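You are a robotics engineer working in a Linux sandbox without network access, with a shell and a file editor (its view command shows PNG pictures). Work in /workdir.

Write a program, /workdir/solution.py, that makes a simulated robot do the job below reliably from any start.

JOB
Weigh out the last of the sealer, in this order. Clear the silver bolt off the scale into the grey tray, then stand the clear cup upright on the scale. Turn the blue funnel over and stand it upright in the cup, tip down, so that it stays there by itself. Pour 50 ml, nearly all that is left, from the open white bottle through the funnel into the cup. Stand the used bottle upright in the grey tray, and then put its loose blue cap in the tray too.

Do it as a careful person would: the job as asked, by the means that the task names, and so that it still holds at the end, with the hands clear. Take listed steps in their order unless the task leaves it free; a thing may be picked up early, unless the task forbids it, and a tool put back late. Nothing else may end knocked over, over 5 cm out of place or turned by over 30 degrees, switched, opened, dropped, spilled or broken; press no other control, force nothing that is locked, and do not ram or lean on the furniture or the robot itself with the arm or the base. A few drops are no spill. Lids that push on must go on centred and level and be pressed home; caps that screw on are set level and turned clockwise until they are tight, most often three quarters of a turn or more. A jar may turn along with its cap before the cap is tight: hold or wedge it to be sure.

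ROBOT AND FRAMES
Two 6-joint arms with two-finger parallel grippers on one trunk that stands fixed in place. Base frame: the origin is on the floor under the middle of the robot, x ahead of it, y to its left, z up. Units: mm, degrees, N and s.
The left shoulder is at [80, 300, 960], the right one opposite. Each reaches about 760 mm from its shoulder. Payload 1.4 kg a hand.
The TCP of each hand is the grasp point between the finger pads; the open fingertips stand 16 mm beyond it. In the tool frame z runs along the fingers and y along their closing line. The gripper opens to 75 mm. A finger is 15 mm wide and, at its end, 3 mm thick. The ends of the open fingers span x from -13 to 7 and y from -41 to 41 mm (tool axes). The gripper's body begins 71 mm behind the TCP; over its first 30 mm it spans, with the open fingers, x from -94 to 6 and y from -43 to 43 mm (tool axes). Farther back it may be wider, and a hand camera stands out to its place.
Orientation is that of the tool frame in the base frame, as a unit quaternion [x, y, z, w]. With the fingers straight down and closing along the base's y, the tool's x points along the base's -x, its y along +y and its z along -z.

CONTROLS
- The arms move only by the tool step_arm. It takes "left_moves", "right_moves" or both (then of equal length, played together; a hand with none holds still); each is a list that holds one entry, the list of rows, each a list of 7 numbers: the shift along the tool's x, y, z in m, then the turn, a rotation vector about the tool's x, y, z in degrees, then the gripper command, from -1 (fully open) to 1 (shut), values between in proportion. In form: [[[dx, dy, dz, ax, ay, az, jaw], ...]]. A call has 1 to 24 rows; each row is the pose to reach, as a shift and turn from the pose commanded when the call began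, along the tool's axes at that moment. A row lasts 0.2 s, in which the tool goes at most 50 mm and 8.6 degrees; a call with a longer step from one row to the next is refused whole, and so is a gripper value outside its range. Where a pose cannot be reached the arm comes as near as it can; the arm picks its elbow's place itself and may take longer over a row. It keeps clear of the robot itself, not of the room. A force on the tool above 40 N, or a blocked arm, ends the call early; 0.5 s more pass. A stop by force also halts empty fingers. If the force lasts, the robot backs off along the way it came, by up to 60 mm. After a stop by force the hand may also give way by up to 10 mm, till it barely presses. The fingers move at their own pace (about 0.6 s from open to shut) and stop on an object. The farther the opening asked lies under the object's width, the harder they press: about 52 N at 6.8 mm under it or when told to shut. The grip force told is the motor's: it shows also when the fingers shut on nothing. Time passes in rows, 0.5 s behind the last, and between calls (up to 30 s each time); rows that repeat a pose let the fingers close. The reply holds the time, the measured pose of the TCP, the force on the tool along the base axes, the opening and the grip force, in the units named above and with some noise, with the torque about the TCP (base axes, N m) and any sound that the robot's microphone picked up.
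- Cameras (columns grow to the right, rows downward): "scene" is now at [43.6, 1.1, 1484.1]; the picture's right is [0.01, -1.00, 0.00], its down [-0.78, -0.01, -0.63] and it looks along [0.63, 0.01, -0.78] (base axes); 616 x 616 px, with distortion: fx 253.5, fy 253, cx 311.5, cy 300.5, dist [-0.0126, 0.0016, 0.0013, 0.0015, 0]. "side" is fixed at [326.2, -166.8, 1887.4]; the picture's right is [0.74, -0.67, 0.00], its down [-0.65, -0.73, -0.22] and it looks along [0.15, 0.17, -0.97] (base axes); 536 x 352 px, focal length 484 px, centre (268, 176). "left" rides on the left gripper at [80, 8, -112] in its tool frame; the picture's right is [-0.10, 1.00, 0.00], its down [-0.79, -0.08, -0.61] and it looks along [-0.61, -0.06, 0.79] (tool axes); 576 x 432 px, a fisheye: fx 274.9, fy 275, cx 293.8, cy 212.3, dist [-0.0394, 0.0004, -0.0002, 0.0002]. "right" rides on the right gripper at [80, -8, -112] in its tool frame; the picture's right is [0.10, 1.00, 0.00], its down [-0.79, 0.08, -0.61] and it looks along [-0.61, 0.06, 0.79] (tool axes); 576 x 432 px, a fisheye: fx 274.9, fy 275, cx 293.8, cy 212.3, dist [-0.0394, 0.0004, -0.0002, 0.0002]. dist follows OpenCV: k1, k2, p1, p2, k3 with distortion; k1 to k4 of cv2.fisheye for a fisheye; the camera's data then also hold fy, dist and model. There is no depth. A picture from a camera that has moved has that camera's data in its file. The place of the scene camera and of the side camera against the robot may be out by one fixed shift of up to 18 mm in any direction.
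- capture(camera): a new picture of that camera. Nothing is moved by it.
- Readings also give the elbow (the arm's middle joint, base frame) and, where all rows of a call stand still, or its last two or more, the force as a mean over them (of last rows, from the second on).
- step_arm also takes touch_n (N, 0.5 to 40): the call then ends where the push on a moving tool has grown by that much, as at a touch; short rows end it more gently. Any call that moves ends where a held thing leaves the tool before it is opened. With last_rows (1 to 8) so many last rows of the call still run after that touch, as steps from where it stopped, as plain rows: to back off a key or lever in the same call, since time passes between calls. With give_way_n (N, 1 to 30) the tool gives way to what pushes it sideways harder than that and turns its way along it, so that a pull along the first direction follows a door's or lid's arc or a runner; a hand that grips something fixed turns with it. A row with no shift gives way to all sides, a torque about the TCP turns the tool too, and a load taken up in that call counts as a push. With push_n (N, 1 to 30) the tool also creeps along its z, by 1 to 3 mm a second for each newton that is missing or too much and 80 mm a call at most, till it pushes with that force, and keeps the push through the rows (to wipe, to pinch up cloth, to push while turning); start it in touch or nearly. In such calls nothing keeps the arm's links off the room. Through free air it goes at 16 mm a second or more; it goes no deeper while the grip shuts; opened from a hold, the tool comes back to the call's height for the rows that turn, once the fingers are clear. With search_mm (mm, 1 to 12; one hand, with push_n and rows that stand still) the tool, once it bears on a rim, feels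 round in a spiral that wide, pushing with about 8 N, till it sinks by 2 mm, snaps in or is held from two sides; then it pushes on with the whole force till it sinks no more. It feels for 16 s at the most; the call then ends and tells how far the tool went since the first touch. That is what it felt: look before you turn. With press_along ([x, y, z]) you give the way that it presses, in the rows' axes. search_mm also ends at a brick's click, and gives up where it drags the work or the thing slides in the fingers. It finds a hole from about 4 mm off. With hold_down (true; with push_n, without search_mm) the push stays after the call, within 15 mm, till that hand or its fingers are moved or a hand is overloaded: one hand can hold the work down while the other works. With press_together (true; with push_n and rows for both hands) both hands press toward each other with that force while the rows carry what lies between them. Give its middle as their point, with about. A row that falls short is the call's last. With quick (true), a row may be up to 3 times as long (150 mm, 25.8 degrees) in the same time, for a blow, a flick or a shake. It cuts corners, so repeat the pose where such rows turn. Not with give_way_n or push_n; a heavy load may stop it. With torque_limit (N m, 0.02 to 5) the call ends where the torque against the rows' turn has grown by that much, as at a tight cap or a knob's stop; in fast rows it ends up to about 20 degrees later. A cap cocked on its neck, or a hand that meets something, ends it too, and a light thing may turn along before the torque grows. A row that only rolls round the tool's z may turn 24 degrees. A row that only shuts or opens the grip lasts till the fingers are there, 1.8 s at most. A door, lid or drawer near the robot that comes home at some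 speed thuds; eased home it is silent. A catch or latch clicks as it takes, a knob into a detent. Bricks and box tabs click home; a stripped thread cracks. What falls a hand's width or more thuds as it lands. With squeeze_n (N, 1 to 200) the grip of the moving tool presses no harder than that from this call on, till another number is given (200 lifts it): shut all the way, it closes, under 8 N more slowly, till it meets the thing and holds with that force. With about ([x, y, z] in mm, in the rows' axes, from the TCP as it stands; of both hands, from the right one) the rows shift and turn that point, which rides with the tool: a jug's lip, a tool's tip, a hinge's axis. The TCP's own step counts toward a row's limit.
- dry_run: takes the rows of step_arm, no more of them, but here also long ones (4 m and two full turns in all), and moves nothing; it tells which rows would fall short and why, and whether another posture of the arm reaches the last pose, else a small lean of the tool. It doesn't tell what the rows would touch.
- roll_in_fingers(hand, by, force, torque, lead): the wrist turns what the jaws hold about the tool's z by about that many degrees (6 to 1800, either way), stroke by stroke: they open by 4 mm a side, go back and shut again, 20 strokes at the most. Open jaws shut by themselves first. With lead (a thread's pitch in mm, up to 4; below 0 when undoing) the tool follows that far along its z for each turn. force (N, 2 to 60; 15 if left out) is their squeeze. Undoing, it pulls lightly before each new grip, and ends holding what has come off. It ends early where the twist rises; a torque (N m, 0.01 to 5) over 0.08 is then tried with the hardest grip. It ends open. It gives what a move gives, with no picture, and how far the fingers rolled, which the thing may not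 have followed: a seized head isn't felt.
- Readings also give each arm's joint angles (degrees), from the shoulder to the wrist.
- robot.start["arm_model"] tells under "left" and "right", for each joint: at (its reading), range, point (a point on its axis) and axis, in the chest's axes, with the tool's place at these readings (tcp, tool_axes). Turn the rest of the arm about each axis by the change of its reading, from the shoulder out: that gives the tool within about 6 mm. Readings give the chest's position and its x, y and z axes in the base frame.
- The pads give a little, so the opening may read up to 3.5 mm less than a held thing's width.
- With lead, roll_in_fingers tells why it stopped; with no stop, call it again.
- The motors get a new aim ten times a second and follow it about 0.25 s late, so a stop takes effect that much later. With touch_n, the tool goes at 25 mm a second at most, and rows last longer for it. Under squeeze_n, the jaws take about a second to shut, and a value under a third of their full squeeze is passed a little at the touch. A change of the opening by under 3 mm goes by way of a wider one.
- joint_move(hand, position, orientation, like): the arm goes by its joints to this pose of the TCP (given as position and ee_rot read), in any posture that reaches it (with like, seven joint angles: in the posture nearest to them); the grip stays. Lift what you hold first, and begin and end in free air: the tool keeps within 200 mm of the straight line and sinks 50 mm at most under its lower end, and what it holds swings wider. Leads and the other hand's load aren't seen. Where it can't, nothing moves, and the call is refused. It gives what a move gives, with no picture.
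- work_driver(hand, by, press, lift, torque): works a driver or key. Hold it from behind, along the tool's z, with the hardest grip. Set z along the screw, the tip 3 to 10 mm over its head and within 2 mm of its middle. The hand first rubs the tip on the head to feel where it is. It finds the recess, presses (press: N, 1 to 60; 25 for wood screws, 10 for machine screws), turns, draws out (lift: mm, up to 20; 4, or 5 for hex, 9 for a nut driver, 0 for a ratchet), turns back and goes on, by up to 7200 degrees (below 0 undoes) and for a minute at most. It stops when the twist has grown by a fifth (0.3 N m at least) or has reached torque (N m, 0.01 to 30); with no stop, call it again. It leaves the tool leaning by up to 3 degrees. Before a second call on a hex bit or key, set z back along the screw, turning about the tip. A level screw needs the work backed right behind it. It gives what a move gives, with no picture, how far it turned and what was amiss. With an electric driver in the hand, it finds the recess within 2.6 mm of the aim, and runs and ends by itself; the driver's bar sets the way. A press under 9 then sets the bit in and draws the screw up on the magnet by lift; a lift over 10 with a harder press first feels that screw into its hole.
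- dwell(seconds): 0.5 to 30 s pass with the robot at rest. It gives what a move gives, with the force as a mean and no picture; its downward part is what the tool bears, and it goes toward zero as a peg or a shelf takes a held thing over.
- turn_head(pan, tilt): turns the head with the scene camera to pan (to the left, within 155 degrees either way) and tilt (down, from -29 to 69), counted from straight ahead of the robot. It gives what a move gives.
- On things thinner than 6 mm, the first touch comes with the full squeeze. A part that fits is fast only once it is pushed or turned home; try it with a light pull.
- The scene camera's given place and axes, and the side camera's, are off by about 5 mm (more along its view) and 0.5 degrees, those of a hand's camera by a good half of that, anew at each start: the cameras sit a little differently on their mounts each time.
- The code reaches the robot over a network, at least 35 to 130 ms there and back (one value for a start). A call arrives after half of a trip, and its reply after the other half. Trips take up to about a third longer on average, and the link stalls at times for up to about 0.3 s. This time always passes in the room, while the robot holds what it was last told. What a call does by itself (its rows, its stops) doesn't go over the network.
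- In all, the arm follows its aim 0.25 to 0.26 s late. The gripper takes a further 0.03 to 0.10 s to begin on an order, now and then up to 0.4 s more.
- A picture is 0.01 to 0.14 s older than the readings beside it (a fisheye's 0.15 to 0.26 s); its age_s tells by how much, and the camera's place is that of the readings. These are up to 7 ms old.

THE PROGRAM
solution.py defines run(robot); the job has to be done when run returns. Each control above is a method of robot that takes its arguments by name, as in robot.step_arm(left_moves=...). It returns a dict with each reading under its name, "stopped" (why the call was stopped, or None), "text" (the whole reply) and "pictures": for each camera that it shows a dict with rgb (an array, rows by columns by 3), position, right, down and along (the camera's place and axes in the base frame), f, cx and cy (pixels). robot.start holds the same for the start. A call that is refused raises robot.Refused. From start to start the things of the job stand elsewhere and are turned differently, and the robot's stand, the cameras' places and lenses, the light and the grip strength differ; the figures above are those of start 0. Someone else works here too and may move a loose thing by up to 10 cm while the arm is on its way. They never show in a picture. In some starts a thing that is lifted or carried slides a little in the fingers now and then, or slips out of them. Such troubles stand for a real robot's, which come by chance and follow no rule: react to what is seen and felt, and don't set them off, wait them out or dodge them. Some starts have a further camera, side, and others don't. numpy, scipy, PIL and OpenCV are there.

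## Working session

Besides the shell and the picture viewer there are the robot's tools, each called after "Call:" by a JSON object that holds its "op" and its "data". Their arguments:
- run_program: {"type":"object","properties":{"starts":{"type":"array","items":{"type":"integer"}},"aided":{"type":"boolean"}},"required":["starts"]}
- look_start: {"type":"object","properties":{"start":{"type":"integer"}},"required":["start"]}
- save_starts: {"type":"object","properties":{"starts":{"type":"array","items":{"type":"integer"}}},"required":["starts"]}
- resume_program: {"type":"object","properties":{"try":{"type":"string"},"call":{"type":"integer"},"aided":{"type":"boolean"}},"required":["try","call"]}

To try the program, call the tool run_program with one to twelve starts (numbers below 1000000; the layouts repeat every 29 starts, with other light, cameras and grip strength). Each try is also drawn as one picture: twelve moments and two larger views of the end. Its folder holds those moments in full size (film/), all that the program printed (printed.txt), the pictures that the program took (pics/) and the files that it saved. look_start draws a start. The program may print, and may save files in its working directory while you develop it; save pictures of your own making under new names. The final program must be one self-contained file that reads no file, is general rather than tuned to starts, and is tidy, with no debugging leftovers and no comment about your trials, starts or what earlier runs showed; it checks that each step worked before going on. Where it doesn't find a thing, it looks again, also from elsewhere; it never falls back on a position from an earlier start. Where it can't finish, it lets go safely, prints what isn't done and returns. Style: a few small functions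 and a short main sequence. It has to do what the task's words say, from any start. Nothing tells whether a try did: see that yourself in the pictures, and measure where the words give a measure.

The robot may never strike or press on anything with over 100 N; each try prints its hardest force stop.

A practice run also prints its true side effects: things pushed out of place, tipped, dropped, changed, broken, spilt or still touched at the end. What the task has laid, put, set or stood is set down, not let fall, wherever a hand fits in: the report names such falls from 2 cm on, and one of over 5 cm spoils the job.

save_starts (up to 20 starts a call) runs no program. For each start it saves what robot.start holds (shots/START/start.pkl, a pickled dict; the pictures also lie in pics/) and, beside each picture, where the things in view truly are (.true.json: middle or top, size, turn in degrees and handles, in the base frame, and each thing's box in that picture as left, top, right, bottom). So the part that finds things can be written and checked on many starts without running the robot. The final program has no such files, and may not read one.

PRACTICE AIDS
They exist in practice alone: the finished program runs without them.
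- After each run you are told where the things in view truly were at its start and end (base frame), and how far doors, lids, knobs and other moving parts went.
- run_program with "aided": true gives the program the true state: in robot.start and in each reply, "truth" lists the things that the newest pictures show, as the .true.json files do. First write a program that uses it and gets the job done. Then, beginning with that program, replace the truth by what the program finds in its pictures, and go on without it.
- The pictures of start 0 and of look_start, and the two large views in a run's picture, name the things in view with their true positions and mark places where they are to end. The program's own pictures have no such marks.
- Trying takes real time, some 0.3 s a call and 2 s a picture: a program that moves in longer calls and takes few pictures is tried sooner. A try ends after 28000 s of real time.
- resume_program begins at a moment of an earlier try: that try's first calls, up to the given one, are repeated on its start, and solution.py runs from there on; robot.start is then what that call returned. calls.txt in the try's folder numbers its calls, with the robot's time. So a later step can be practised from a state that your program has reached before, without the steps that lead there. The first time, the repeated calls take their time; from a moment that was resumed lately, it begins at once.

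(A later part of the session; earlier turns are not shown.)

Call:
{"op": "run_program", "data": {"starts": [323,324,325,326,327,328,329,330,331,332,333,334]}}

```text
start 323: the program ran to its end; ended at 502 s after 347 calls; force stops 0; side effects: none; picture: runs/023_start323/film.png
truly, at the start (base frame, mm): bolt middle [609.0, 46.0, 827.0], turned -117.0 degrees; scrap tray middle [507.0, -240.0, 822.0], turned -60.0 degrees; mixing cup middle [360.0, 230.0, 835.0], turned -90.0 degrees; kitchen scale pan top [538.0, 100.0, 818.0], turned -90.0 degrees; funnel middle [500.0, 290.0, 862.0], turned -90.0 degrees; laminate sealer bottle middle [321.0, -101.0, 884.0], turned 59.0 degrees; lid middle [360.0, 20.0, 808.0], turned -90.0 degrees; kitchen scale middle [520.0, 100.0, 809.0], turned -90.0 degrees; kitchen scale tare button middle [434.0, 45.0, 819.0], slid to -0.0 (shut 0.0, open 2.0); toggle clamp lever middle [679.0, -247.0, 917.0], turned to -0.0 degrees (shut 0.0, open 62.0); thick router burr middle [600.0, 515.0, 833.0], turned -90.0 degrees; burr stand middle [600.0, 530.0, 815.0], turned -90.0 degrees; slim router burr middle [600.0, 545.0, 833.0], turned -90.0 degrees; medium router burr middle [600.0, 575.0, 833.0], turned -90.0 degrees; spindle tool middle [740.0, 191.0, 867.0], turned 0.0 degrees; carbon offcut middle [765.0, -429.0, 911.0], turned -90.0 degrees
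truly, at the end (base frame, mm): bolt middle [518.0, -233.0, 813.0], turned -173.0 degrees; scrap tray middle [507.0, -240.0, 822.0], turned -60.0 degrees; mixing cup middle [529.0, 89.0, 853.0], turned -101.0 degrees; kitchen scale pan top [538.0, 100.0, 818.0], turned -90.0 degrees; funnel middle [525.0, 101.0, 884.0], turned 133.0 degrees; laminate sealer bottle middle [505.0, -178.0, 888.0], turned -6.0 degrees; lid middle [515.0, -280.0, 812.0], turned -133.0 degrees; toggle clamp lever middle [679.0, -247.0, 917.0], turned to -0.0 degrees (shut 0.0, open 62.0); kitchen scale tare button middle [434.0, 45.0, 819.0], slid to -0.0 (shut 0.0, open 2.0); kitchen scale middle [520.0, 100.0, 809.0], turned -90.0 degrees; thick router burr middle [600.0, 515.0, 833.0], turned -90.0 degrees; slim router burr middle [600.0, 545.0, 833.0], turned -90.0 degrees; burr stand middle [600.0, 530.0, 815.0], turned -90.0 degrees; medium router burr middle [600.0, 575.0, 833.0], turned -90.0 degrees
truly, parts that move: kitchen scale tare button slides from 0 (shut) to 2 (open) mm: -0 at the start, -0 to -0 on the way, -0 at the end; toggle clamp lever turns from 0 (shut) to 62 (open) degrees: -0 at the start, -0 to -0 on the way, -0 at the end; toggle clamp arm turns from -1 (shut) to 100 (open) degrees: 0 at the start, 0 to 0 on the way, 0 at the end
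The scale has gained 50 g of sealer.

start 324: the program ran to its end; ended at 477 s after 344 calls; force stops 0; side effects: none; picture: runs/023_start324/film.png
truly, at the start (base frame, mm): bolt middle [571.0, 42.0, 827.0], turned -131.0 degrees; scrap tray middle [574.0, -325.0, 822.0], turned -137.0 degrees; mixing cup middle [410.0, 180.0, 835.0], turned -90.0 degrees; kitchen scale pan top [588.0, 50.0, 818.0], turned -90.0 degrees; funnel middle [550.0, 240.0, 862.0], turned -90.0 degrees; laminate sealer bottle middle [381.0, -127.0, 884.0], turned 118.0 degrees; lid middle [410.0, -30.0, 808.0], turned -90.0 degrees; kitchen scale middle [570.0, 50.0, 809.0], turned -90.0 degrees; kitchen scale tare button middle [484.0, -5.0, 819.0], slid to -0.0 (shut 0.0, open 2.0); burr stand middle [650.0, 480.0, 815.0], turned -90.0 degrees; toggle clamp lever middle [729.0, -297.0, 917.0], turned to -0.0 degrees (shut 0.0, open 62.0); medium router burr middle [650.0, 525.0, 833.0], turned -90.0 degrees; spindle tool middle [790.0, 141.0, 867.0], turned 0.0 degrees
truly, at the end (base frame, mm): bolt middle [583.0, -333.0, 813.0], turned 146.0 degrees; scrap tray middle [574.0, -324.0, 822.0], turned -137.0 degrees; mixing cup middle [577.0, 37.0, 853.0], turned -101.0 degrees; kitchen scale pan top [588.0, 50.0, 818.0], turned -90.0 degrees; funnel middle [574.0, 50.0, 884.0], turned 122.0 degrees; laminate sealer bottle middle [555.0, -380.0, 888.0], turned 46.0 degrees; lid middle [611.0, -290.0, 812.0], turned -143.0 degrees; thick router burr middle [650.0, 465.0, 833.0], turned -90.0 degrees; toggle clamp lever middle [729.0, -297.0, 917.0], turned to -0.0 degrees (shut 0.0, open 62.0); slim router burr middle [650.0, 495.0, 833.0], turned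 -90.0 degrees; burr stand middle [650.0, 480.0, 815.0], turned -90.0 degrees; medium router burr middle [650.0, 525.0, 833.0], turned -90.0 degrees
truly, parts that move: kitchen scale tare button slides from 0 (shut) to 2 (open) mm: -0 at the start, -0 to -0 on the way, -0 at the end; toggle clamp lever turns from 0 (shut) to 62 (open) degrees: -0 at the start, -0 to -0 on the way, -0 at the end; toggle clamp arm turns from -1 (shut) to 100 (open) degrees: 0 at the start, 0 to 0 on the way, 0 at the end
The scale has gained 50 g of sealer.

start 325: the program ran to its end; ended at 471 s after 340 calls; force stops 0; side effects: none; picture: runs/023_start325/film.png
truly, at the start (base frame, mm): bolt middle [559.0, 34.0, 827.0], turned -136.0 degrees; scrap tray middle [629.0, -295.0, 822.0], turned -82.0 degrees; mixing cup middle [410.0, 180.0, 835.0], turned -90.0 degrees; kitchen scale pan top [588.0, 50.0, 818.0], turned -90.0 degrees; funnel middle [550.0, 240.0, 862.0], turned -90.0 degrees; laminate sealer bottle middle [399.0, -225.0, 884.0], turned -59.0 degrees; lid middle [410.0, -30.0, 808.0], turned -90.0 degrees; toggle clamp lever middle [729.0, -297.0, 917.0], turned to -0.0 degrees (shut 0.0, open 62.0); kitchen scale tare button middle [484.0, -5.0, 819.0], slid to -0.0 (shut 0.0, open 2.0); kitchen scale middle [570.0, 50.0, 809.0], turned -90.0 degrees; burr stand middle [650.0, 480.0, 815.0], turned -90.0 degrees; medium router burr middle [650.0, 525.0, 833.0], turned -90.0 degrees; toggle clamp arm middle [868.0, -297.0, 916.0], turned to 0.0 degrees (shut -1.0, open 100.0); carbon offcut middle [815.0, -479.0, 911.0], turned -90.0 degrees; black router burr middle [790.0, -19.0, 850.0], turned 0.0 degrees; spindle tool middle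 [790.0, 141.0, 867.0], turned 0.0 degrees
truly, at the end (base frame, mm): bolt middle [614.0, -297.0, 813.0], turned 179.0 degrees; scrap tray middle [629.0, -295.0, 822.0], turned -82.0 degrees; mixing cup middle [579.0, 40.0, 853.0], turned -101.0 degrees; kitchen scale pan top [588.0, 50.0, 818.0], turned -90.0 degrees; funnel middle [574.0, 52.0, 884.0], turned 126.0 degrees; laminate sealer bottle middle [613.0, -352.0, 888.0], turned -110.0 degrees; lid middle [608.0, -247.0, 812.0], turned -107.0 degrees; thick router burr middle [650.0, 465.0, 833.0], turned -90.0 degrees; toggle clamp lever middle [729.0, -297.0, 917.0], turned to -0.0 degrees (shut 0.0, open 62.0); slim router burr middle [650.0, 495.0, 833.0], turned -90.0 degrees; burr stand middle [650.0, 480.0, 815.0], turned -90.0 degrees; medium router burr middle [650.0, 525.0, 833.0], turned -90.0 degrees
truly, parts that move: toggle clamp lever turns from 0 (shut) to 62 (open) degrees: -0 at the start, -0 to -0 on the way, -0 at the end; kitchen scale tare button slides from 0 (shut) to 2 (open) mm: -0 at the start, -0 to -0 on the way, -0 at the end; toggle clamp arm turns from -1 (shut) to 100 (open) degrees: 0 at the start, 0 to 0 on the way, 0 at the end
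The scale has gained 50 g of sealer.

start 326: the program ran to its end; ended at 564 s after 405 calls; force stops 0; side effects: none; picture: runs/023_start326/film.png
truly, at the start (base frame, mm): bolt middle [576.0, 133.0, 827.0], turned -15.0 degrees; scrap tray middle [643.0, -197.0, 822.0], turned 90.0 degrees; mixing cup middle [410.0, 230.0, 835.0], turned -90.0 degrees; kitchen scale pan top [588.0, 100.0, 818.0], turned -90.0 degrees; funnel middle [550.0, 290.0, 862.0], turned -90.0 degrees; laminate sealer bottle middle [502.0, -66.0, 884.0], turned -98.0 degrees; lid middle [410.0, 20.0, 808.0], turned -90.0 degrees; kitchen scale tare button middle [484.0, 45.0, 819.0], slid to -0.0 (shut 0.0, open 2.0); toggle clamp lever middle [729.0, -247.0, 917.0], turned to -0.0 degrees (shut 0.0, open 62.0); kitchen scale middle [570.0, 100.0, 809.0], turned -90.0 degrees; thick router burr middle [650.0, 515.0, 833.0], turned -90.0 degrees; burr stand middle [650.0, 530.0, 815.0], turned -90.0 degrees; slim router burr middle [650.0, 545.0, 833.0], turned -90.0 degrees; medium router burr middle [650.0, 575.0, 833.0], turned -90.0 degrees; carbon offcut middle [815.0, -429.0, 911.0], turned -90.0 degrees
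truly, at the end (base frame, mm): bolt middle [632.0, -200.0, 813.0], turned -11.0 degrees; scrap tray middle [643.0, -197.0, 822.0], turned 90.0 degrees; mixing cup middle [572.0, 84.0, 853.0], turned -102.0 degrees; kitchen scale pan top [588.0, 100.0, 818.0], turned -90.0 degrees; funnel middle [564.0, 93.0, 884.0], turned 148.0 degrees; laminate sealer bottle middle [617.0, -249.0, 888.0], turned -121.0 degrees; lid middle [631.0, -149.0, 812.0], turned -117.0 degrees; kitchen scale tare button middle [484.0, 45.0, 819.0], slid to -0.0 (shut 0.0, open 2.0); kitchen scale middle [570.0, 100.0, 809.0], turned -90.0 degrees; toggle clamp lever middle [729.0, -247.0, 917.0], turned to -0.0 degrees (shut 0.0, open 62.0); thick router burr middle [650.0, 515.0, 833.0], turned -90.0 degrees
truly, parts that move: kitchen scale tare button slides from 0 (shut) to 2 (open) mm: -0 at the start, -0 to -0 on the way, -0 at the end; toggle clamp lever turns from 0 (shut) to 62 (open) degrees: -0 at the start, -0 to -0 on the way, -0 at the end; toggle clamp arm turns from -1 (shut) to 100 (open) degrees: 0 at the start, 0 to 0 on the way, 0 at the end
The scale has gained 50 g of sealer.

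start 327: the program ran to its end; ended at 38 s after 28 calls; force stops 0; side effects: none; picture: runs/023_start327/film.png
truly, at the start (base frame, mm): bolt middle [604.0, 54.0, 827.0], turned -170.0 degrees; scrap tray middle [599.0, -242.0, 822.0], turned 13.0 degrees; mixing cup middle [410.0, 180.0, 835.0], turned -90.0 degrees; kitchen scale pan top [588.0, 50.0, 818.0], turned -90.0 degrees; funnel middle [550.0, 240.0, 862.0], turned -90.0 degrees; laminate sealer bottle middle [405.0, -145.0, 884.0], turned 171.0 degrees; lid middle [410.0, -30.0, 808.0], turned -90.0 degrees; kitchen scale middle [570.0, 50.0, 809.0], turned -90.0 degrees; kitchen scale tare button middle [484.0, -5.0, 819.0], slid to -0.0 (shut 0.0, open 2.0); burr stand middle [650.0, 480.0, 815.0], turned -90.0 degrees; toggle clamp lever middle [729.0, -297.0, 917.0], turned to -0.0 degrees (shut 0.0, open 62.0); medium router burr middle [650.0, 525.0, 833.0], turned -90.0 degrees; spindle tool middle [790.0, 141.0, 867.0], turned 0.0 degrees
truly, at the end (base frame, mm): bolt middle [604.0, 54.0, 827.0], turned -170.0 degrees; scrap tray middle [599.0, -242.0, 822.0], turned 13.0 degrees; mixing cup middle [410.0, 180.0, 835.0], turned -90.0 degrees; kitchen scale pan top [588.0, 50.0, 818.0], turned -90.0 degrees; funnel middle [550.0, 240.0, 862.0], turned -90.0 degrees; laminate sealer bottle middle [405.0, -145.0, 884.0], turned 171.0 degrees; lid middle [410.0, -30.0, 808.0], turned -90.0 degrees; thick router burr middle [650.0, 465.0, 833.0], turned -90.0 degrees; toggle clamp lever middle [729.0, -297.0, 917.0], turned to -0.0 degrees (shut 0.0, open 62.0); slim router burr middle [650.0, 495.0, 833.0], turned -90.0 degrees; burr stand middle [650.0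, 480.0, 815.0], turned -90.0 degrees; medium router burr middle [650.0, 525.0, 833.0], turned -90.0 degrees; kitchen scale tare button middle [484.0, -5.0, 819.0], slid to -0.0 (shut 0.0, open 2.0)
truly, parts that move: kitchen scale tare button slides from 0 (shut) to 2 (open) mm: -0 at the start, -0 to -0 on the way, -0 at the end; toggle clamp lever turns from 0 (shut) to 62 (open) degrees: -0 at the start, -0 to -0 on the way, -0 at the end
Trouble: the scale was not found
Trouble: the scale was not found
Not done: clear the bolt into the tray
Not done: stand the cup on the scale
Not done: stand the funnel in the cup
Not done: pour 50 ml
Not done: stand the bottle in the tray
Not done: put the cap in the tray

start 328: the program ran to its end; ended at 654 s after 443 calls; force stops 0; side effects: none; picture: runs/023_start328/film.png
truly, at the start (base frame, mm): bolt middle [633.0, 158.0, 827.0], turned -157.0 degrees; scrap tray middle [611.0, -277.0, 822.0], turned 94.0 degrees; mixing cup middle [410.0, 230.0, 835.0], turned -90.0 degrees; kitchen scale pan top [588.0, 100.0, 818.0], turned -90.0 degrees; funnel middle [550.0, 290.0, 862.0], turned -90.0 degrees; laminate sealer bottle middle [460.0, -193.0, 884.0], turned 6.0 degrees; lid middle [410.0, 20.0, 808.0], turned -90.0 degrees; kitchen scale tare button middle [484.0, 45.0, 819.0], slid to -0.0 (shut 0.0, open 2.0); kitchen scale middle [570.0, 100.0, 809.0], turned -90.0 degrees; toggle clamp lever middle [729.0, -247.0, 917.0], turned to -0.0 degrees (shut 0.0, open 62.0); thick router burr middle [650.0, 515.0, 833.0], turned -90.0 degrees; burr stand middle [650.0, 530.0, 815.0], turned -90.0 degrees; slim router burr middle [650.0, 545.0, 833.0], turned -90.0 degrees; medium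 router burr middle [650.0, 575.0, 833.0], turned -90.0 degrees
truly, at the end (base frame, mm): bolt middle [586.0, -302.0, 813.0], turned 89.0 degrees; scrap tray middle [611.0, -274.0, 822.0], turned 94.0 degrees; mixing cup middle [569.0, 87.0, 853.0], turned -101.0 degrees; kitchen scale pan top [588.0, 100.0, 818.0], turned -90.0 degrees; funnel middle [555.0, 98.0, 884.0], turned 133.0 degrees; laminate sealer bottle middle [641.0, -320.0, 888.0], turned -14.0 degrees; lid middle [579.0, -238.0, 812.0], turned -126.0 degrees; kitchen scale tare button middle [484.0, 45.0, 819.0], slid to -0.0 (shut 0.0, open 2.0); toggle clamp lever middle [729.0, -247.0, 917.0], turned to -0.0 degrees (shut 0.0, open 62.0); kitchen scale middle [570.0, 100.0, 809.0], turned -90.0 degrees; thick router burr middle [650.0, 515.0, 833.0], turned -90.0 degrees
truly, parts that move: kitchen scale tare button slides from 0 (shut) to 2 (open) mm: -0 at the start, -0 to -0 on the way, -0 at the end; toggle clamp lever turns from 0 (shut) to 62 (open) degrees: -0 at the start, -0 to -0 on the way, -0 at the end; toggle clamp arm turns from -1 (shut) to 100 (open) degrees: 0 at the start, 0 to 0 on the way, 0 at the end
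Trouble: the right hand missed the bolt
The scale has gained 50 g of sealer.

start 329: the program ran to its end; ended at 553 s after 397 calls; force stops 0; side effects: none; picture: runs/023_start329/film.png
truly, at the start (base frame, mm): bolt middle [538.0, 38.0, 827.0], turned -15.0 degrees; scrap tray middle [601.0, -188.0, 822.0], turned -178.0 degrees; mixing cup middle [410.0, 180.0, 835.0], turned -90.0 degrees; kitchen scale pan top [588.0, 50.0, 818.0], turned -90.0 degrees; funnel middle [550.0, 240.0, 862.0], turned -90.0 degrees; laminate sealer bottle middle [449.0, -168.0, 884.0], turned 5.0 degrees; lid middle [410.0, -30.0, 808.0], turned -90.0 degrees; kitchen scale middle [570.0, 50.0, 809.0], turned -90.0 degrees; kitchen scale tare button middle [484.0, -5.0, 819.0], slid to -0.0 (shut 0.0, open 2.0); burr stand middle [650.0, 480.0, 815.0], turned -90.0 degrees; toggle clamp lever middle [729.0, -297.0, 917.0], turned to -0.0 degrees (shut 0.0, open 62.0); medium router burr middle [650.0, 525.0, 833.0], turned -90.0 degrees; spindle tool middle [790.0, 141.0, 867.0], turned 0.0 degrees
truly, at the end (base frame, mm): bolt middle [648.0, -214.0, 813.0], turned 6.0 degrees; scrap tray middle [601.0, -188.0, 822.0], turned -178.0 degrees; mixing cup middle [582.0, 44.0, 853.0], turned -84.0 degrees; kitchen scale pan top [588.0, 50.0, 818.0], turned -90.0 degrees; funnel middle [578.0, 56.0, 884.0], turned 127.0 degrees; laminate sealer bottle middle [652.0, -160.0, 888.0], turned -1.0 degrees; lid middle [548.0, -190.0, 812.0], turned -115.0 degrees; thick router burr middle [650.0, 465.0, 833.0], turned -90.0 degrees; toggle clamp lever middle [729.0, -297.0, 917.0], turned to -0.0 degrees (shut 0.0, open 62.0); slim router burr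 middle [650.0, 495.0, 833.0], turned -90.0 degrees; burr stand middle [650.0, 480.0, 815.0], turned -90.0 degrees; medium router burr middle [650.0, 525.0, 833.0], turned -90.0 degrees; kitchen scale tare button middle [484.0, -5.0, 819.0], slid to -0.0 (shut 0.0, open 2.0)
truly, parts that move: kitchen scale tare button slides from 0 (shut) to 2 (open) mm: -0 at the start, -0 to -0 on the way, -0 at the end; toggle clamp lever turns from 0 (shut) to 62 (open) degrees: -0 at the start, -0 to -0 on the way, -0 at the end; toggle clamp arm turns from -1 (shut) to 100 (open) degrees: 0 at the start, 0 to 0 on the way, 0 at the end
Trouble: the right arm stopped: stopped in row 5 (right hand): the held thing left the tool; the commanded pose is now the measured one
The scale has gained 51 g of sealer.

start 330: the program ran to its end; ended at 477 s after 345 calls; force stops 0; side effects: none; picture: runs/023_start330/film.png
truly, at the start (base frame, mm): bolt middle [523.0, -54.0, 827.0], turned -36.0 degrees; scrap tray middle [628.0, -330.0, 822.0], turned 96.0 degrees; mixing cup middle [410.0, 130.0, 835.0], turned -90.0 degrees; kitchen scale pan top [588.0, 0.0, 818.0], turned -90.0 degrees; funnel middle [550.0, 190.0, 862.0], turned -90.0 degrees; laminate sealer bottle middle [455.0, -174.0, 884.0], turned -92.0 degrees; lid middle [410.0, -80.0, 808.0], turned -90.0 degrees; kitchen scale tare button middle [484.0, -55.0, 819.0], slid to -0.0 (shut 0.0, open 2.0); burr stand middle [650.0, 430.0, 815.0], turned -90.0 degrees; slim router burr middle [650.0, 445.0, 833.0], turned -90.0 degrees; toggle clamp lever middle [729.0, -347.0, 917.0], turned to -0.0 degrees (shut 0.0, open 62.0); kitchen scale middle [570.0, 0.0, 809.0], turned -90.0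 degrees; spindle tool middle [790.0, 91.0, 867.0], turned 0.0 degrees
truly, at the end (base frame, mm): bolt middle [621.0, -336.0, 813.0], turned -4.0 degrees; scrap tray middle [629.0, -332.0, 822.0], turned 96.0 degrees; mixing cup middle [587.0, -4.0, 853.0], turned -94.0 degrees; kitchen scale pan top [588.0, 0.0, 818.0], turned -90.0 degrees; funnel middle [585.0, 8.0, 884.0], turned 110.0 degrees; laminate sealer bottle middle [609.0, -390.0, 888.0], turned -120.0 degrees; lid middle [595.0, -285.0, 812.0], turned -110.0 degrees; thick router burr middle [650.0, 415.0, 833.0], turned -90.0 degrees; kitchen scale tare button middle [484.0, -55.0, 819.0], slid to -0.0 (shut 0.0, open 2.0); slim router burr middle [650.0, 445.0, 833.0], turned -90.0 degrees; toggle clamp lever middle [729.0, -347.0, 917.0], turned to -0.0 degrees (shut 0.0, open 62.0); burr stand middle [650.0, 430.0, 815.0], turned -90.0 degrees; medium router burr middle [650.0, 475.0, 833.0], turned -90.0 degrees
truly, parts that move: kitchen scale tare button slides from 0 (shut) to 2 (open) mm: -0 at the start, -0 to -0 on the way, -0 at the end; toggle clamp lever turns from 0 (shut) to 62 (open) degrees: -0 at the start, -0 to -0 on the way, -0 at the end; toggle clamp arm turns from -1 (shut) to 100 (open) degrees: 0 at the start, 0 to 0 on the way, 0 at the end
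The scale has gained 51 g of sealer.

start 331: the program ran to its end; ended at 500 s after 355 calls; force stops 0; side effects: none; picture: runs/023_start331/film.png
truly, at the start (base frame, mm): bolt middle [567.0, 18.0, 827.0], turned 157.0 degrees; scrap tray middle [652.0, -230.0, 822.0], turned -95.0 degrees; mixing cup middle [460.0, 180.0, 835.0], turned -90.0 degrees; kitchen scale pan top [638.0, 50.0, 818.0], turned -90.0 degrees; funnel middle [600.0, 240.0, 862.0], turned -90.0 degrees; laminate sealer bottle middle [466.0, -177.0, 884.0], turned -22.0 degrees; lid middle [460.0, -30.0, 808.0], turned -90.0 degrees; kitchen scale tare button middle [534.0, -5.0, 819.0], slid to -0.0 (shut 0.0, open 2.0); kitchen scale middle [620.0, 50.0, 809.0], turned -90.0 degrees; thick router burr middle [700.0, 465.0, 833.0], turned -90.0 degrees; burr stand middle [700.0, 480.0, 815.0], turned -90.0 degrees; slim router burr middle [700.0, 495.0, 833.0], turned -90.0 degrees; medium router burr middle [700.0, 525.0, 833.0], turned -90.0 degrees; toggle clamp lever middle [779.0, -297.0, 917.0], turned to -0.0 degrees (shut 0.0, open 62.0)
truly, at the end (base frame, mm): bolt middle [617.0, -243.0, 813.0], turned -162.0 degrees; scrap tray middle [652.0, -230.0, 822.0], turned -95.0 degrees; mixing cup middle [616.0, 33.0, 853.0], turned -99.0 degrees; kitchen scale pan top [638.0, 50.0, 818.0], turned -90.0 degrees; funnel middle [613.0, 46.0, 884.0], turned 120.0 degrees; laminate sealer bottle middle [683.0, -179.0, 888.0], turned -30.0 degrees; lid middle [646.0, -282.0, 812.0], turned -152.0 degrees
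truly, parts that move: kitchen scale tare button slides from 0 (shut) to 2 (open) mm: -0 at the start, -0 to -0 on the way, -0 at the end; toggle clamp lever turns from 0 (shut) to 62 (open) degrees: -0 at the start, -0 to -0 on the way, -0 at the end; toggle clamp arm turns from -1 (shut) to 100 (open) degrees: 0 at the start, 0 to 0 on the way, 0 at the end
The scale has gained 50 g of sealer.

start 332: the program ran to its end; ended at 594 s after 431 calls; force stops 0; side effects: resin tipped; scrap tray was pushed out of place; resin was dropped, not set down; picture: runs/023_start332/film.png
truly, at the start (base frame, mm): bolt middle [583.0, 60.0, 827.0], turned -50.0 degrees; scrap tray middle [591.0, -228.0, 822.0], turned 93.0 degrees; mixing cup middle [410.0, 230.0, 835.0], turned -90.0 degrees; kitchen scale pan top [588.0, 100.0, 818.0], turned -90.0 degrees; funnel middle [550.0, 290.0, 862.0], turned -90.0 degrees; laminate sealer bottle middle [367.0, -123.0, 884.0], turned 74.0 degrees; lid middle [410.0, 20.0, 808.0], turned -90.0 degrees; kitchen scale tare button middle [484.0, 45.0, 819.0], slid to -0.0 (shut 0.0, open 2.0); toggle clamp lever middle [729.0, -247.0, 917.0], turned to -0.0 degrees (shut 0.0, open 62.0); kitchen scale middle [570.0, 100.0, 809.0], turned -90.0 degrees; burr stand middle [650.0, 530.0, 815.0], turned -90.0 degrees; medium router burr middle [650.0, 575.0, 833.0], turned -90.0 degrees; carbon offcut middle [815.0, -429.0, 911.0], turned -90.0 degrees
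truly, at the end (base frame, mm): bolt middle [571.0, -303.0, 813.0], turned -90.0 degrees; scrap tray middle [601.0, -295.0, 822.0], turned 81.0 degrees; mixing cup middle [570.0, 82.0, 853.0], turned -100.0 degrees; kitchen scale pan top [588.0, 100.0, 818.0], turned -90.0 degrees; funnel middle [566.0, 94.0, 884.0], turned 125.0 degrees; laminate sealer bottle middle [636.0, -300.0, 837.0], turned -8.0 degrees; lid middle [410.0, 20.0, 808.0], turned -90.0 degrees; kitchen scale tare button middle [484.0, 45.0, 819.0], slid to -0.0 (shut 0.0, open 2.0); kitchen scale middle [570.0, 100.0, 809.0], turned -90.0 degrees; thick router burr middle [650.0, 515.0, 833.0], turned -90.0 degrees; toggle clamp lever middle [729.0, -247.0, 917.0], turned to -0.1 degrees (shut 0.0, open 62.0)
truly, parts that move: kitchen scale tare button slides from 0 (shut) to 2 (open) mm: -0 at the start, -0 to -0 on the way, -0 at the end; toggle clamp lever turns from 0 (shut) to 62 (open) degrees: -0 at the start, -0.1 to -0 on the way, -0.1 at the end; toggle clamp arm turns from -1 (shut) to 100 (open) degrees: 0 at the start, 0 to 0 on the way, 0 at the end
The scale has gained 50 g of sealer.
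Trouble: the right arm stopped: stopped in row 23 (right hand): the held thing left the tool; the commanded pose is now the measured one
Trouble: not found: bottle
Trouble: not found: bottle
Trouble: not found: bottle
Not done: stand the bottle in the tray
Not done: put the cap in the tray

start 333: the program ran to its end; ended at 503 s after 361 calls; force stops 0; side effects: none; picture: runs/023_start333/film.png
truly, at the start (base frame, mm): bolt middle [485.0, 100.0, 827.0], turned -166.0 degrees; scrap tray middle [576.0, -101.0, 822.0], turned 90.0 degrees; mixing cup middle [360.0, 230.0, 835.0], turned -90.0 degrees; kitchen scale pan top [538.0, 100.0, 818.0], turned -90.0 degrees; funnel middle [500.0, 290.0, 862.0], turned -90.0 degrees; laminate sealer bottle middle [345.0, -91.0, 884.0], turned 134.0 degrees; lid middle [360.0, 20.0, 808.0], turned -90.0 degrees; kitchen scale middle [520.0, 100.0, 809.0], turned -90.0 degrees; kitchen scale tare button middle [434.0, 45.0, 819.0], slid to -0.0 (shut 0.0, open 2.0); toggle clamp lever middle [679.0, -247.0, 917.0], turned to -0.0 degrees (shut 0.0, open 62.0); thick router burr middle [600.0, 515.0, 833.0], turned -90.0 degrees; burr stand middle [600.0, 530.0, 815.0], turned -90.0 degrees; slim router burr middle [600.0, 545.0, 833.0], turned -90.0 degrees; medium router burr middle [600.0, 575.0, 833.0], turned -90.0 degrees; spindle tool middle [740.0, 191.0, 867.0], turned 0.0 degrees; carbon offcut middle [765.0, -429.0, 911.0], turned -90.0 degrees
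truly, at the end (base frame, mm): bolt middle [588.0, -106.0, 813.0], turned -160.0 degrees; scrap tray middle [578.0, -103.0, 822.0], turned 90.0 degrees; mixing cup middle [536.0, 93.0, 853.0], turned -101.0 degrees; kitchen scale pan top [538.0, 100.0, 818.0], turned -90.0 degrees; funnel middle [521.0, 98.0, 884.0], turned 136.0 degrees; laminate sealer bottle middle [603.0, -157.0, 888.0], turned 82.0 degrees; lid middle [551.0, -67.0, 812.0], turned -126.0 degrees; toggle clamp lever middle [679.0, -247.0, 917.0], turned to -0.0 degrees (shut 0.0, open 62.0); kitchen scale middle [520.0, 100.0, 809.0], turned -90.0 degrees; kitchen scale tare button middle [434.0, 45.0, 819.0], slid to -0.0 (shut 0.0, open 2.0); thick router burr middle [600.0, 515.0, 833.0], turned -90.0 degrees; slim router burr middle [600.0, 545.0, 833.0], turned -90.0 degrees; burr stand middle [600.0, 530.0, 815.0], turned -90.0 degrees; medium router burr middle [600.0, 575.0, 833.0], turned -90.0 degrees
truly, parts that move: kitchen scale tare button slides from 0 (shut) to 2 (open) mm: -0 at the start, -0 to -0 on the way, -0 at the end; toggle clamp lever turns from 0 (shut) to 62 (open) degrees: -0 at the start, -0 to -0 on the way, -0 at the end; toggle clamp arm turns from -1 (shut) to 100 (open) degrees: 0 at the start, 0 to 0 on the way, 0 at the end
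The scale has gained 52 g of sealer.

start 334: the program ran to its end; ended at 525 s after 358 calls; force stops 0; side effects: none; picture: runs/023_start334/film.png
truly, at the start (base frame, mm): bolt middle [516.0, 18.0, 827.0], turned 46.0 degrees; scrap tray middle [576.0, -317.0, 822.0], turned -69.0 degrees; mixing cup middle [360.0, 180.0, 835.0], turned -90.0 degrees; kitchen scale pan top [538.0, 50.0, 818.0], turned -90.0 degrees; funnel middle [500.0, 240.0, 862.0], turned -90.0 degrees; laminate sealer bottle middle [426.0, -253.0, 884.0], turned 3.0 degrees; lid middle [360.0, -30.0, 808.0], turned -90.0 degrees; burr stand middle [600.0, 480.0, 815.0], turned -90.0 degrees; kitchen scale middle [520.0, 50.0, 809.0], turned -90.0 degrees; slim router burr middle [600.0, 495.0, 833.0], turned -90.0 degrees; medium router burr middle [600.0, 525.0, 833.0], turned -90.0 degrees; kitchen scale tare button middle [434.0, -5.0, 819.0], slid to -0.0 (shut 0.0, open 2.0); spindle tool middle [740.0, 141.0, 867.0], turned 0.0 degrees; toggle clamp lever middle [679.0, -297.0, 917.0], turned to -0.0 degrees (shut 0.0, open 62.0)
truly, at the end (base frame, mm): bolt middle [554.0, -318.0, 812.0], turned 14.0 degrees; scrap tray middle [576.0, -317.0, 822.0], turned -69.0 degrees; mixing cup middle [537.0, 45.0, 853.0], turned -97.0 degrees; kitchen scale pan top [538.0, 50.0, 818.0], turned -90.0 degrees; funnel middle [537.0, 61.0, 884.0], turned 111.0 degrees; laminate sealer bottle middle [569.0, -372.0, 888.0], turned -17.0 degrees; lid middle [532.0, -278.0, 812.0], turned -113.0 degrees; toggle clamp lever middle [679.0, -297.0, 917.0], turned to -0.0 degrees (shut 0.0, open 62.0); thick router burr middle [600.0, 465.0, 833.0], turned -90.0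 degrees; slim router burr middle [600.0, 495.0, 833.0], turned -90.0 degrees; burr stand middle [600.0, 480.0, 815.0], turned -90.0 degrees; medium router burr middle [600.0, 525.0, 833.0], turned -90.0 degrees; kitchen scale middle [520.0, 50.0, 809.0], turned -90.0 degrees; kitchen scale tare button middle [434.0, -5.0, 819.0], slid to -0.0 (shut 0.0, open 2.0)
truly, parts that move: kitchen scale tare button slides from 0 (shut) to 2 (open) mm: -0 at the start, -0 to -0 on the way, -0 at the end; toggle clamp lever turns from 0 (shut) to 62 (open) degrees: -0 at the start, -0 to -0 on the way, -0 at the end; toggle clamp arm turns from -1 (shut) to 100 (open) degrees: 0 at the start, 0 to 0 on the way, 0 at the end
The scale has gained 52 g of sealer.
```

View /workdir/runs/023_start332/film.png

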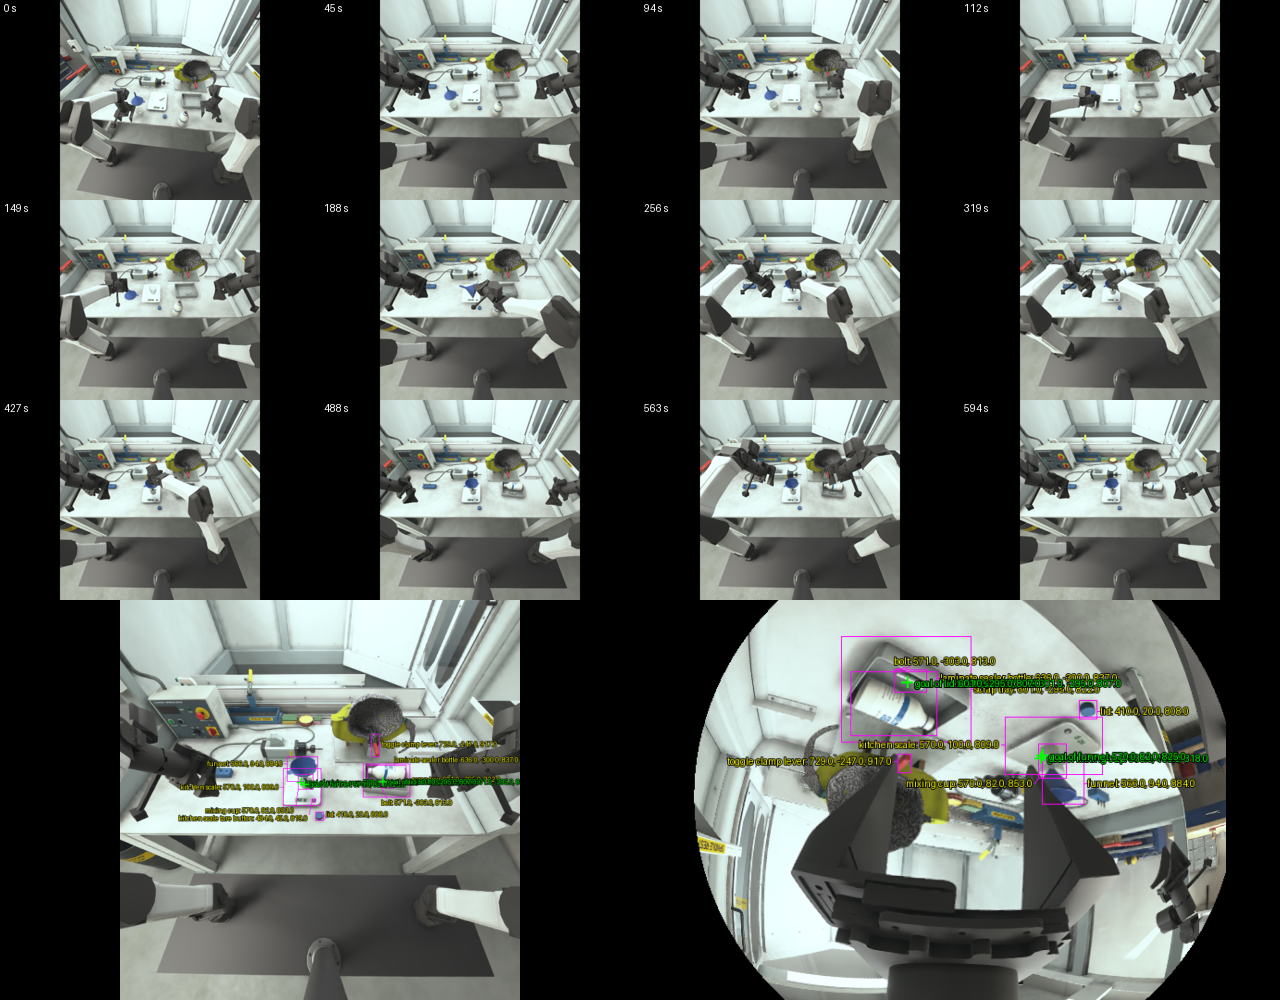

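```bash
cd /workdir; ls runs/023_start327/pics; cat dev/p3_vision.py; cat dev/pf.py
```

```text
000_left.json
000_left.png
000_right.json
000_right.png
000_scene.json
000_scene.png
000_side.json
000_side.png
005_scene.json
005_scene.png
007_scene.json
007_scene.png
009_scene.json
009_scene.png
011_left.json
011_left.png
014_right.json
014_right.png
021_scene.json
021_scene.png
023_scene.json
023_scene.png
025_scene.json
025_scene.png
027_left.json
027_left.png
030_right.json
030_right.png

# ---------------------------------------------------------------- fitting outlines to pictures

class View:
    """A picture, with its camera at pose T (x right, y down, z ahead)."""

    def __init__(self, picture):
        self.lens, self.rgb = picture, picture["rgb"].astype(np.float32)
        axes = Rotation.from_matrix(np.array([picture["right"], picture["down"], picture["along"]]).T)
        self.T = pose(picture["position"], axes.as_matrix())
        white = np.percentile(self.rgb[::4, ::4], 85, axis=(0, 1)).clip(1)
        red, green, blue = np.moveaxis(self.rgb * 200 / white, 2, 0)
        self.tones = np.dstack([(red + green + blue) / 3, blue - red]).astype(np.float32)
        self.sharp, self.soft = (np.dstack(np.gradient(cv2.GaussianBlur(self.tones, (0, 0), s), axis=(1, 0))) * k
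                                 for s, k in ((.9, 1), (1.8, 1.6)))
        v, u = np.indices(self.rgb.shape[:2])
        self.open = np.pad(np.hypot(u - picture["cx"], v - picture["cy"])[3:-3, 3:-3] < 289, 3).astype(np.uint8)
        self.glare = cv2.erode((self.rgb.min(2) > 245).astype(np.uint8), np.ones((5, 5)))

    def pixels(self, points, T=None):
        c = self.lens
        x, y, z = np.moveaxis(put(inv(self.T if T is None else T), points), -1, 0)
        if c["model"] == "fisheye":
            r = np.hypot(x, y) + 1e-9
            angle = np.arctan2(r, z)
            k = angle * np.polyval([*c["dist"][::-1], 1], np.minimum(angle ** 2, 3)) / r
            x, y = x * k, y * k
        else:
            k1, k2, p1, p2, _ = c["dist"]
            x, y = (x / z.clip(1)).clip(-3, 3), (y / z.clip(1)).clip(-3, 3)
            r = x * x + y * y
            k = 1 + k1 * r + k2 * r * r + 2 * p1 * y + 2 * p2 * x
            x, y = x * k + p2 * r, y * k + p1 * r
        return np.stack([c["cx"] + c["f"] * x, c["cy"] + c["fy"] * y], -1) - .5

    def cover(self, image, points):
        """Blank the part of an image that a convex solid covers."""
        if (put(inv(self.T), points)[:, 2] > -30).all():
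            hull = cv2.convexHull(self.pixels(points).round().astype(np.int32))
            cv2.fillConvexPoly(image, hull, 0)
            cv2.polylines(image, [hull], True, 0, 5)

    def trace(self, rows):
        """Pixels of outline rows and their normals toward the inside."""
        uv = self.pixels(rows[:, :3])
        du, dv = (self.pixels(rows[:, :3] + rows[:, 3:6]) - uv).T
        return uv, np.c_[dv, -du] / (np.hypot(du, dv)[:, None] + 1e-9)

    def edges(self, slopes, uv, normals, rows):
        """At pixels uv (any number for each row): the step across the outline, and how well it fits (-1 to 1)."""
        g = sample(slopes, uv)
        gu, gv = g[..., 0] * rows[:, 6] + g[..., 1] * rows[:, 7], g[..., 2] * rows[:, 6] + g[..., 3] * rows[:, 7]
        across, along = gu * normals[:, 0] + gv * normals[:, 1], gu * normals[:, 1] - gv * normals[:, 0]
        across = np.where(rows[:, 8] > 0, abs(across), across)
        fit = (across.clip(0) ** 2 - along ** 2 * (.5 + rows[:, 8] / 2)) / (gu ** 2 + gv ** 2 + 1)
        return across, fit * sample(self.open, uv)


def sample(image, uv):
    return cv2.remap(image, uv.astype(np.float32), None, cv2.INTER_LINEAR)


def in_sight(view, thing):
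    """The rows of a thing's outline that are in the picture and hidden by nothing, and their share of all."""
    rows = thing.outline(view.T[:3, 3], thing.T)
    uv = view.pixels(rows[None, :, :3])
    seen = (sample(view.open, uv) > sample(view.glare, uv) * (thing is cup))[0]
    back = view.T[:3, 3] - rows[:, :3]
    far = size(back)
    for other in set(known()) - {bolt} - ({thing} & {tray, cup}):
        nearest = ((middle(other) - rows[:, :3]) * back).sum(1) / far
        along = (nearest + np.linspace(-100, 100, 67 if other is tray else 23)[:, None]).clip(8, far)
        seen &= other.distance(rows[:, :3] + (along / far)[..., None] * back).min(0) > (-3 if other is thing else 0)
    return rows[seen], seen.mean()


def nearest_edges(view, rows, reach):
    """For each row: its pixel, its normal, how far along that the likeliest edge lies, and that edge's weight."""
    uv, normals = view.trace(rows)
    s = np.arange(-np.ceil(2.5 * reach), np.ceil(2.5 * reach) + .1, .5)
    step, fit = view.edges(view.sharp, uv + s[:, None, None] * normals, normals, rows)
    peaks = (step[1:-1] > step[:-2]) & (step[1:-1] >= step[2:])
    weight = peaks * fit[1:-1].clip(0) * np.exp(-.5 * (s[1:-1, None] / reach) ** 2)
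    k, i = (weight * step[1:-1].clip(0) ** .2).argmax(0), np.arange(len(rows))
    a, b, c = step[(k - 1).clip(0), i], step[k + 1, i], step[(k + 3).clip(0, len(s) - 1), i]
    return uv, normals, s[k + 1] + .5 * np.clip((a - c) / np.minimum(a - 2 * b + c, -1e-6), -1, 1), weight[k, i]


def adjust(views, things, free, reaches=(4, 3, 2, 2, 1.5, 1, 1), expected=()):
    """Move the views and things in free, each with its covariance, till the outlines lie on edges.

    Returns the covariance that each is left with.
    """
    expected = {**{x: x.T for x in free}, **dict(expected)}
    stiff = block_diag(*map(np.linalg.inv, free.values()))
    for reach in reaches:
        A, b = stiff.copy(), stiff @ np.concatenate([np.r_[between(x.T, expected[x])] for x in free])
        for view, thing in product(views, things):
            rows, _ = in_sight(view, thing)
            if not len(rows):
                continue
            uv, normals, off, weight = nearest_edges(view, rows, reach)
            push = np.stack([((view.pixels(rows[:, :3] + .1 * e) - uv) * normals).sum(1) * 10 for e in np.eye(3)], 1)
            J = np.hstack([np.c_[push, np.radians(np.cross(rows[:, :3] - x.T[:3, 3], push))]
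                           * ((x is thing) - (x is view)) for x in free])
            weight *= size(np.diff(uv, axis=0, append=uv[:1])).clip(0, 4) / (16 * reach ** 2)
            A += J.T * weight @ J
            b += J.T * weight @ off
        for x, change in zip(free, np.linalg.solve(A, b).reshape(-1, 2, 3)):
            x.T = moved(x.T, *change)
    return {x: np.linalg.inv(A)[6 * k:6 * k + 6, 6 * k:6 * k + 6] for k, x in enumerate(free)}


def align(view, things, doubt):
    """Find the pose of a camera, known up to the covariance doubt, by trying many and closing in on the best."""
    rows = np.vstack([in_sight(view, thing)[0] for thing in things])
    if len(rows) < 30:
        return
    worth, rows, guess = len(rows) / 4, rows[::len(rows) // 150 + 1], view.T
    uv, normals = view.trace(rows)
    root, chance = np.linalg.cholesky(doubt).T, np.random.default_rng(0)
    flow = np.array([view.pixels(rows[:, :3], moved(guess, *change.reshape(2, 3) / 4)) - uv for change in root]) * 4
    kept = np.zeros((100, 6))
    for scatter, each in ((1.4, int(np.clip(flow.var() * 5, 20, 300))), (.4, 40), (.15, 20), (.06, 10)):
        tried = (kept + scatter * chance.normal(size=(each, 100, 6))).reshape(-1, 6)
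        fit = view.edges(view.soft, uv + np.tensordot(tried, flow, 1), normals, rows)[1].mean(1)
        kept = tried[np.argsort((tried ** 2).sum(1) / 2 - worth * fit)[:100]]
    view.T = moved(guess, *(kept[0] @ root).reshape(2, 3))
    adjust([view], things, {view: doubt}, (4, 3, 2, 1.5), {view: guess})


def support(views, thing):
    """How well pictures bear out the visible outline of a thing (0 to 1), and how much of it they show in all."""
    fit = shown = 1e-9
    for view in views:
        rows, share = in_sight(view, thing)
        if share:
            fit, shown = fit + share * nearest_edges(view, rows, 1.3)[3].mean(), shown + share
    return fit / shown, shown


def scan(view, thing, poses, shifts):
    """The likeliest few poses of a thing among poses with shifts."""
    found = []
    for T in poses:
        rows = thing.outline(view.T[:3, 3], T)
        rows, slopes = rows[::len(rows) // 100 + 1], view.sharp if size((T - view.T)[:3, 3]) > 500 else view.soft
        fit = view.edges(slopes, view.pixels(rows[:, :3] + shifts[:, None]), view.trace(rows)[1], rows)[1].mean(1)
        fit -= thing is not scale and off_limits(T[:3, 3] + shifts)
        found.append((fit.max(), moved(T, shifts[fit.argmax()])))
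    return [T for _, T in sorted(found, key=SCORE, reverse=True)[:5]]


SLIDING = spread((10, 10, 0), (0, 0, 15))


def best_fit(views, thing, poses, doubt=SLIDING):
    """Fit a thing from each of poses, leave it at the best, and tell how well that is borne out."""
    tried = []
    for thing.T in poses:
        adjust(views, [thing], {thing: doubt}, (4, 3, 2, 1.5, 1))
        fit, shown = support(views, thing)
        tried.append((fit * min(shown / .5, 1), thing.T))
    fit, thing.T = max(tried, key=SCORE)
    return fit


# ---------------------------------------------------------------- the bolt, too shiny to have a clear outline

CLOSE_UP = 230


def detail(view, distance):
    """A map of the picture: up to 1 where it has fine detail, down to -1 where it is calm, 0 at the other things."""
    tone = 200 * np.log(view.tones[..., 0] + 60)
    fine = abs(cv2.GaussianBlur(tone, (0, 0), .7) - cv2.GaussianBlur(tone, (0, 0), 1.8))
    fine = cv2.GaussianBlur(fine, (0, 0), 1.3 * max(1, CLOSE_UP / distance))
    grain = 3 * np.percentile(fine[view.open > 0], 35) + .6
    image = ((fine ** 2 - grain ** 2) / (fine ** 2 + grain ** 2) * view.open).astype(np.float32)
    for thing in set(known()) - {bolt}:
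        if isinstance(thing, Round):
            solids = [np.vstack([thing.skin] + [rows[:, :3] for rows in thing.marks])]
        else:
            foot, top = (frame(*2 * thing.half, 14, z, ANY) for z in (0, thing.height))
            rows = np.vstack([top, foot[facing(foot, put(inv(thing.T), view.T[:3, 3])) > 0]])
            solids = [[row[:3] - 4 * row[3:6], row[:3] + 4 * row[3:6]] for row in rows]
            solids += [rows[:, :3] for rows in (*scale.marks[1:], LOGO) if thing is scale]
        for solid in solids:
            view.cover(image, put(thing.T, solid))
    return image


def bolt_probes(view, T):
    """Points on the outline of the bolt at T, and around it and its mirror image: nine along each side and each end."""
    ray, axis = view.T[:3, 3] - put(T, UP * 29), T[:3, 2]
    pixel, ray = max(size(ray), CLOSE_UP) / view.lens["f"], ray / size(ray)
    broadside, end_on = size(np.cross(ray, axis)), abs(ray @ axis)
    side = np.cross(ray, axis) / broadside
    rim = [(z * axis, way, np.interp((z - 7) * broadside, (4 * end_on, 9 * end_on + 3), (9, 5)))
           for way in (side, -side) for z in np.linspace(3, 56, 9)]
    rim += [(z * axis + w * radius * side, sign * np.cross(side, ray), radius * end_on * np.sqrt(1 - w * w))
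            for z, sign, radius in ((57, 1, 4), (0, -1, 8.5)) for w in np.linspace(-.8, .8, 9)]
    return T[:3, 3] + [point + (radius + beyond * pixel) * way + UP * sunk * min(way[2], 0)
                       for beyond, sunk in ((-1, 0), (7, 12)) for point, way, radius in rim]


def fit_bolt(views, places):
    """Leave the bolt at its likeliest pose near any of places, and tell how clearly the best picture shows it."""
    images = [detail(view, size(view.T[:3, 3] - [*np.mean(places, 0), BENCH + 20])) for view in views]

    def likeliest(place, yaw, shifts):
        T, fits = resting(bolt, place, yaw), []
        for view, image in zip(views, images):
            uv = view.pixels(bolt_probes(view, T) + shifts[:, None])
            on, around = sample(image, uv).reshape(-1, 2, 4, 9).swapaxes(0, 1)
            contrast = (on - around - .3 * abs(on + around)).mean(2)
            fits.append(contrast @ (.12, .12, .08, .08) + .1 * contrast[:, :2].min(1))
        middles = put(T, UP * 29) + shifts
        total = np.dot([250 / size(view.T[:3, 3] - T[:3, 3]) for view in views], fits)
        total += 0 if bolt.lost else .06 * np.exp(-size(middles - middle(bolt)) / 10)
        total -= np.any([box.distance(middles) < 25 for box in KEEP_OUT], 0)
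        return total.max(), middles[total.argmax()], yaw, np.max(fits, 0)[total.argmax()]

    rough = sorted((likeliest(place, yaw, square(24, 4)) for place in places for yaw in range(0, 360, 15)),
                   key=SCORE, reverse=True)
    _, place, yaw, fit = max((likeliest(place, yaw + by, square(5, 1)) for _, place, yaw, _ in rough[:5]
                              for by in range(-9, 10, 3)), key=SCORE)
    bolt.T = resting(bolt, place, yaw)
    return fit


# ---------------------------------------------------------------- reading the scale

# The digits, the g and the minus of the scale's display, each as one stroke through points xy of a 10 by 10 grid.
SIGNS = ["40 11 13 05 28 39 59 88 96 93 81 50 30", "10 90 50 59 49 17", "17 18 49 59 88 87 85 22 00 90",
         "17 18 39 69 98 74 45 84 92 81 60 40 11 02", "70 89 79 03 02 92", "99 29 05 35 75 94 91 50 30 11 01",
         "88 69 49 28 17 03 21 40 60 81 93 94 65 35 13", "09 99 54 30",
         "45 16 18 39 69 88 96 55 24 02 11 40 60 91 93 84 55", "11 30 50 81 94 96 88 69 39 28 06 15 24 64 85",
         "11 20 70 91 93 99 59 29 18 06 14 33 63 95", "53 93"]


def strokes(image):
    """An image with its shading and glare evened out."""
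    fine = image - cv2.GaussianBlur(image, (0, 0), 6)
    return fine / np.sqrt(cv2.GaussianBlur(fine ** 2, (0, 0), 18) + .02 * fine.var() + 1e-9)


@lru_cache(None)
def display_image(grams, blur):
    """What the display shows for a weight, at 3 pixels to the mm."""
    number = [("0123456789g-".index(sign), 12.1 * k, 0) for k, sign in enumerate(str(grams))]
    image = np.zeros((252, 648), np.float32)
    for sign, x, y in number + [(10, 12.1 * len(number) + 6.4, -4.2)]:
        stroke = np.array([list(point) for point in SIGNS[sign].split()], float) * (.94, 1.49) + (x, y)
        stroke = (stroke - (6.05 * len(number) + 7.4 + 2.4 * (grams < 0), 4.6)) * (.93 if grams > 99 else 1)
        cv2.polylines(image, [(stroke * (12, -12) + (324, 126)).round().astype(np.int32)], False, -1, 28)
    return strokes(cv2.GaussianBlur(cv2.resize(image, None, None, .25, .25, cv2.INTER_AREA), (0, 0), blur))


def read_display(view):
    """The weight that the scale shows in a picture, or None where that is not legible."""
    digits.T = scale.T
    if in_sight(view, digits)[1] < 1:
        return None
    y, x = np.mgrid[14:-14:-1 / 3, -31:31:1 / 3]
    uv = view.pixels(put(scale.T, np.dstack([x, y, 0 * x]) + (*DISPLAY, scale.height)))
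    patch = strokes(cv2.remap(view.tones[..., 0], uv.astype(np.float32), None, cv2.INTER_CUBIC))
    fits = [(max(cv2.matchTemplate(patch, display_image(grams, blur), cv2.TM_CCOEFF_NORMED).max()
                 for blur in (2.2, 3.2, 4.5)), grams) for grams in range(-30, 130)]
    (rival, _), (fit, grams) = sorted(fits)[-2:]
    return grams if fit > max(.74, rival + .008) else None
# python3 pf.py 19.305 390 393 ...   pictures from pics/
import sys,glob,cv2
from view import sheet
r,_,st=sys.argv[1].partition('.')
d=glob.glob(f'/workdir/runs/{int(r):03d}_start{st}')[0]
A=sys.argv[2:]
ims=[]
for a in A:
    im=cv2.imread(glob.glob(f'{d}/pics/{int(a):03d}_*.png')[0])[:,:,::-1]
    if im.shape[0]==616: im=cv2.resize(im[180:396,164:452+0],None,fx=2,fy=2,interpolation=cv2.INTER_CUBIC)
    ims.append(im)
sheet(ims,min(3,len(A)),labels=A,scale=.85 if len(A)>2 else 1.2)
```

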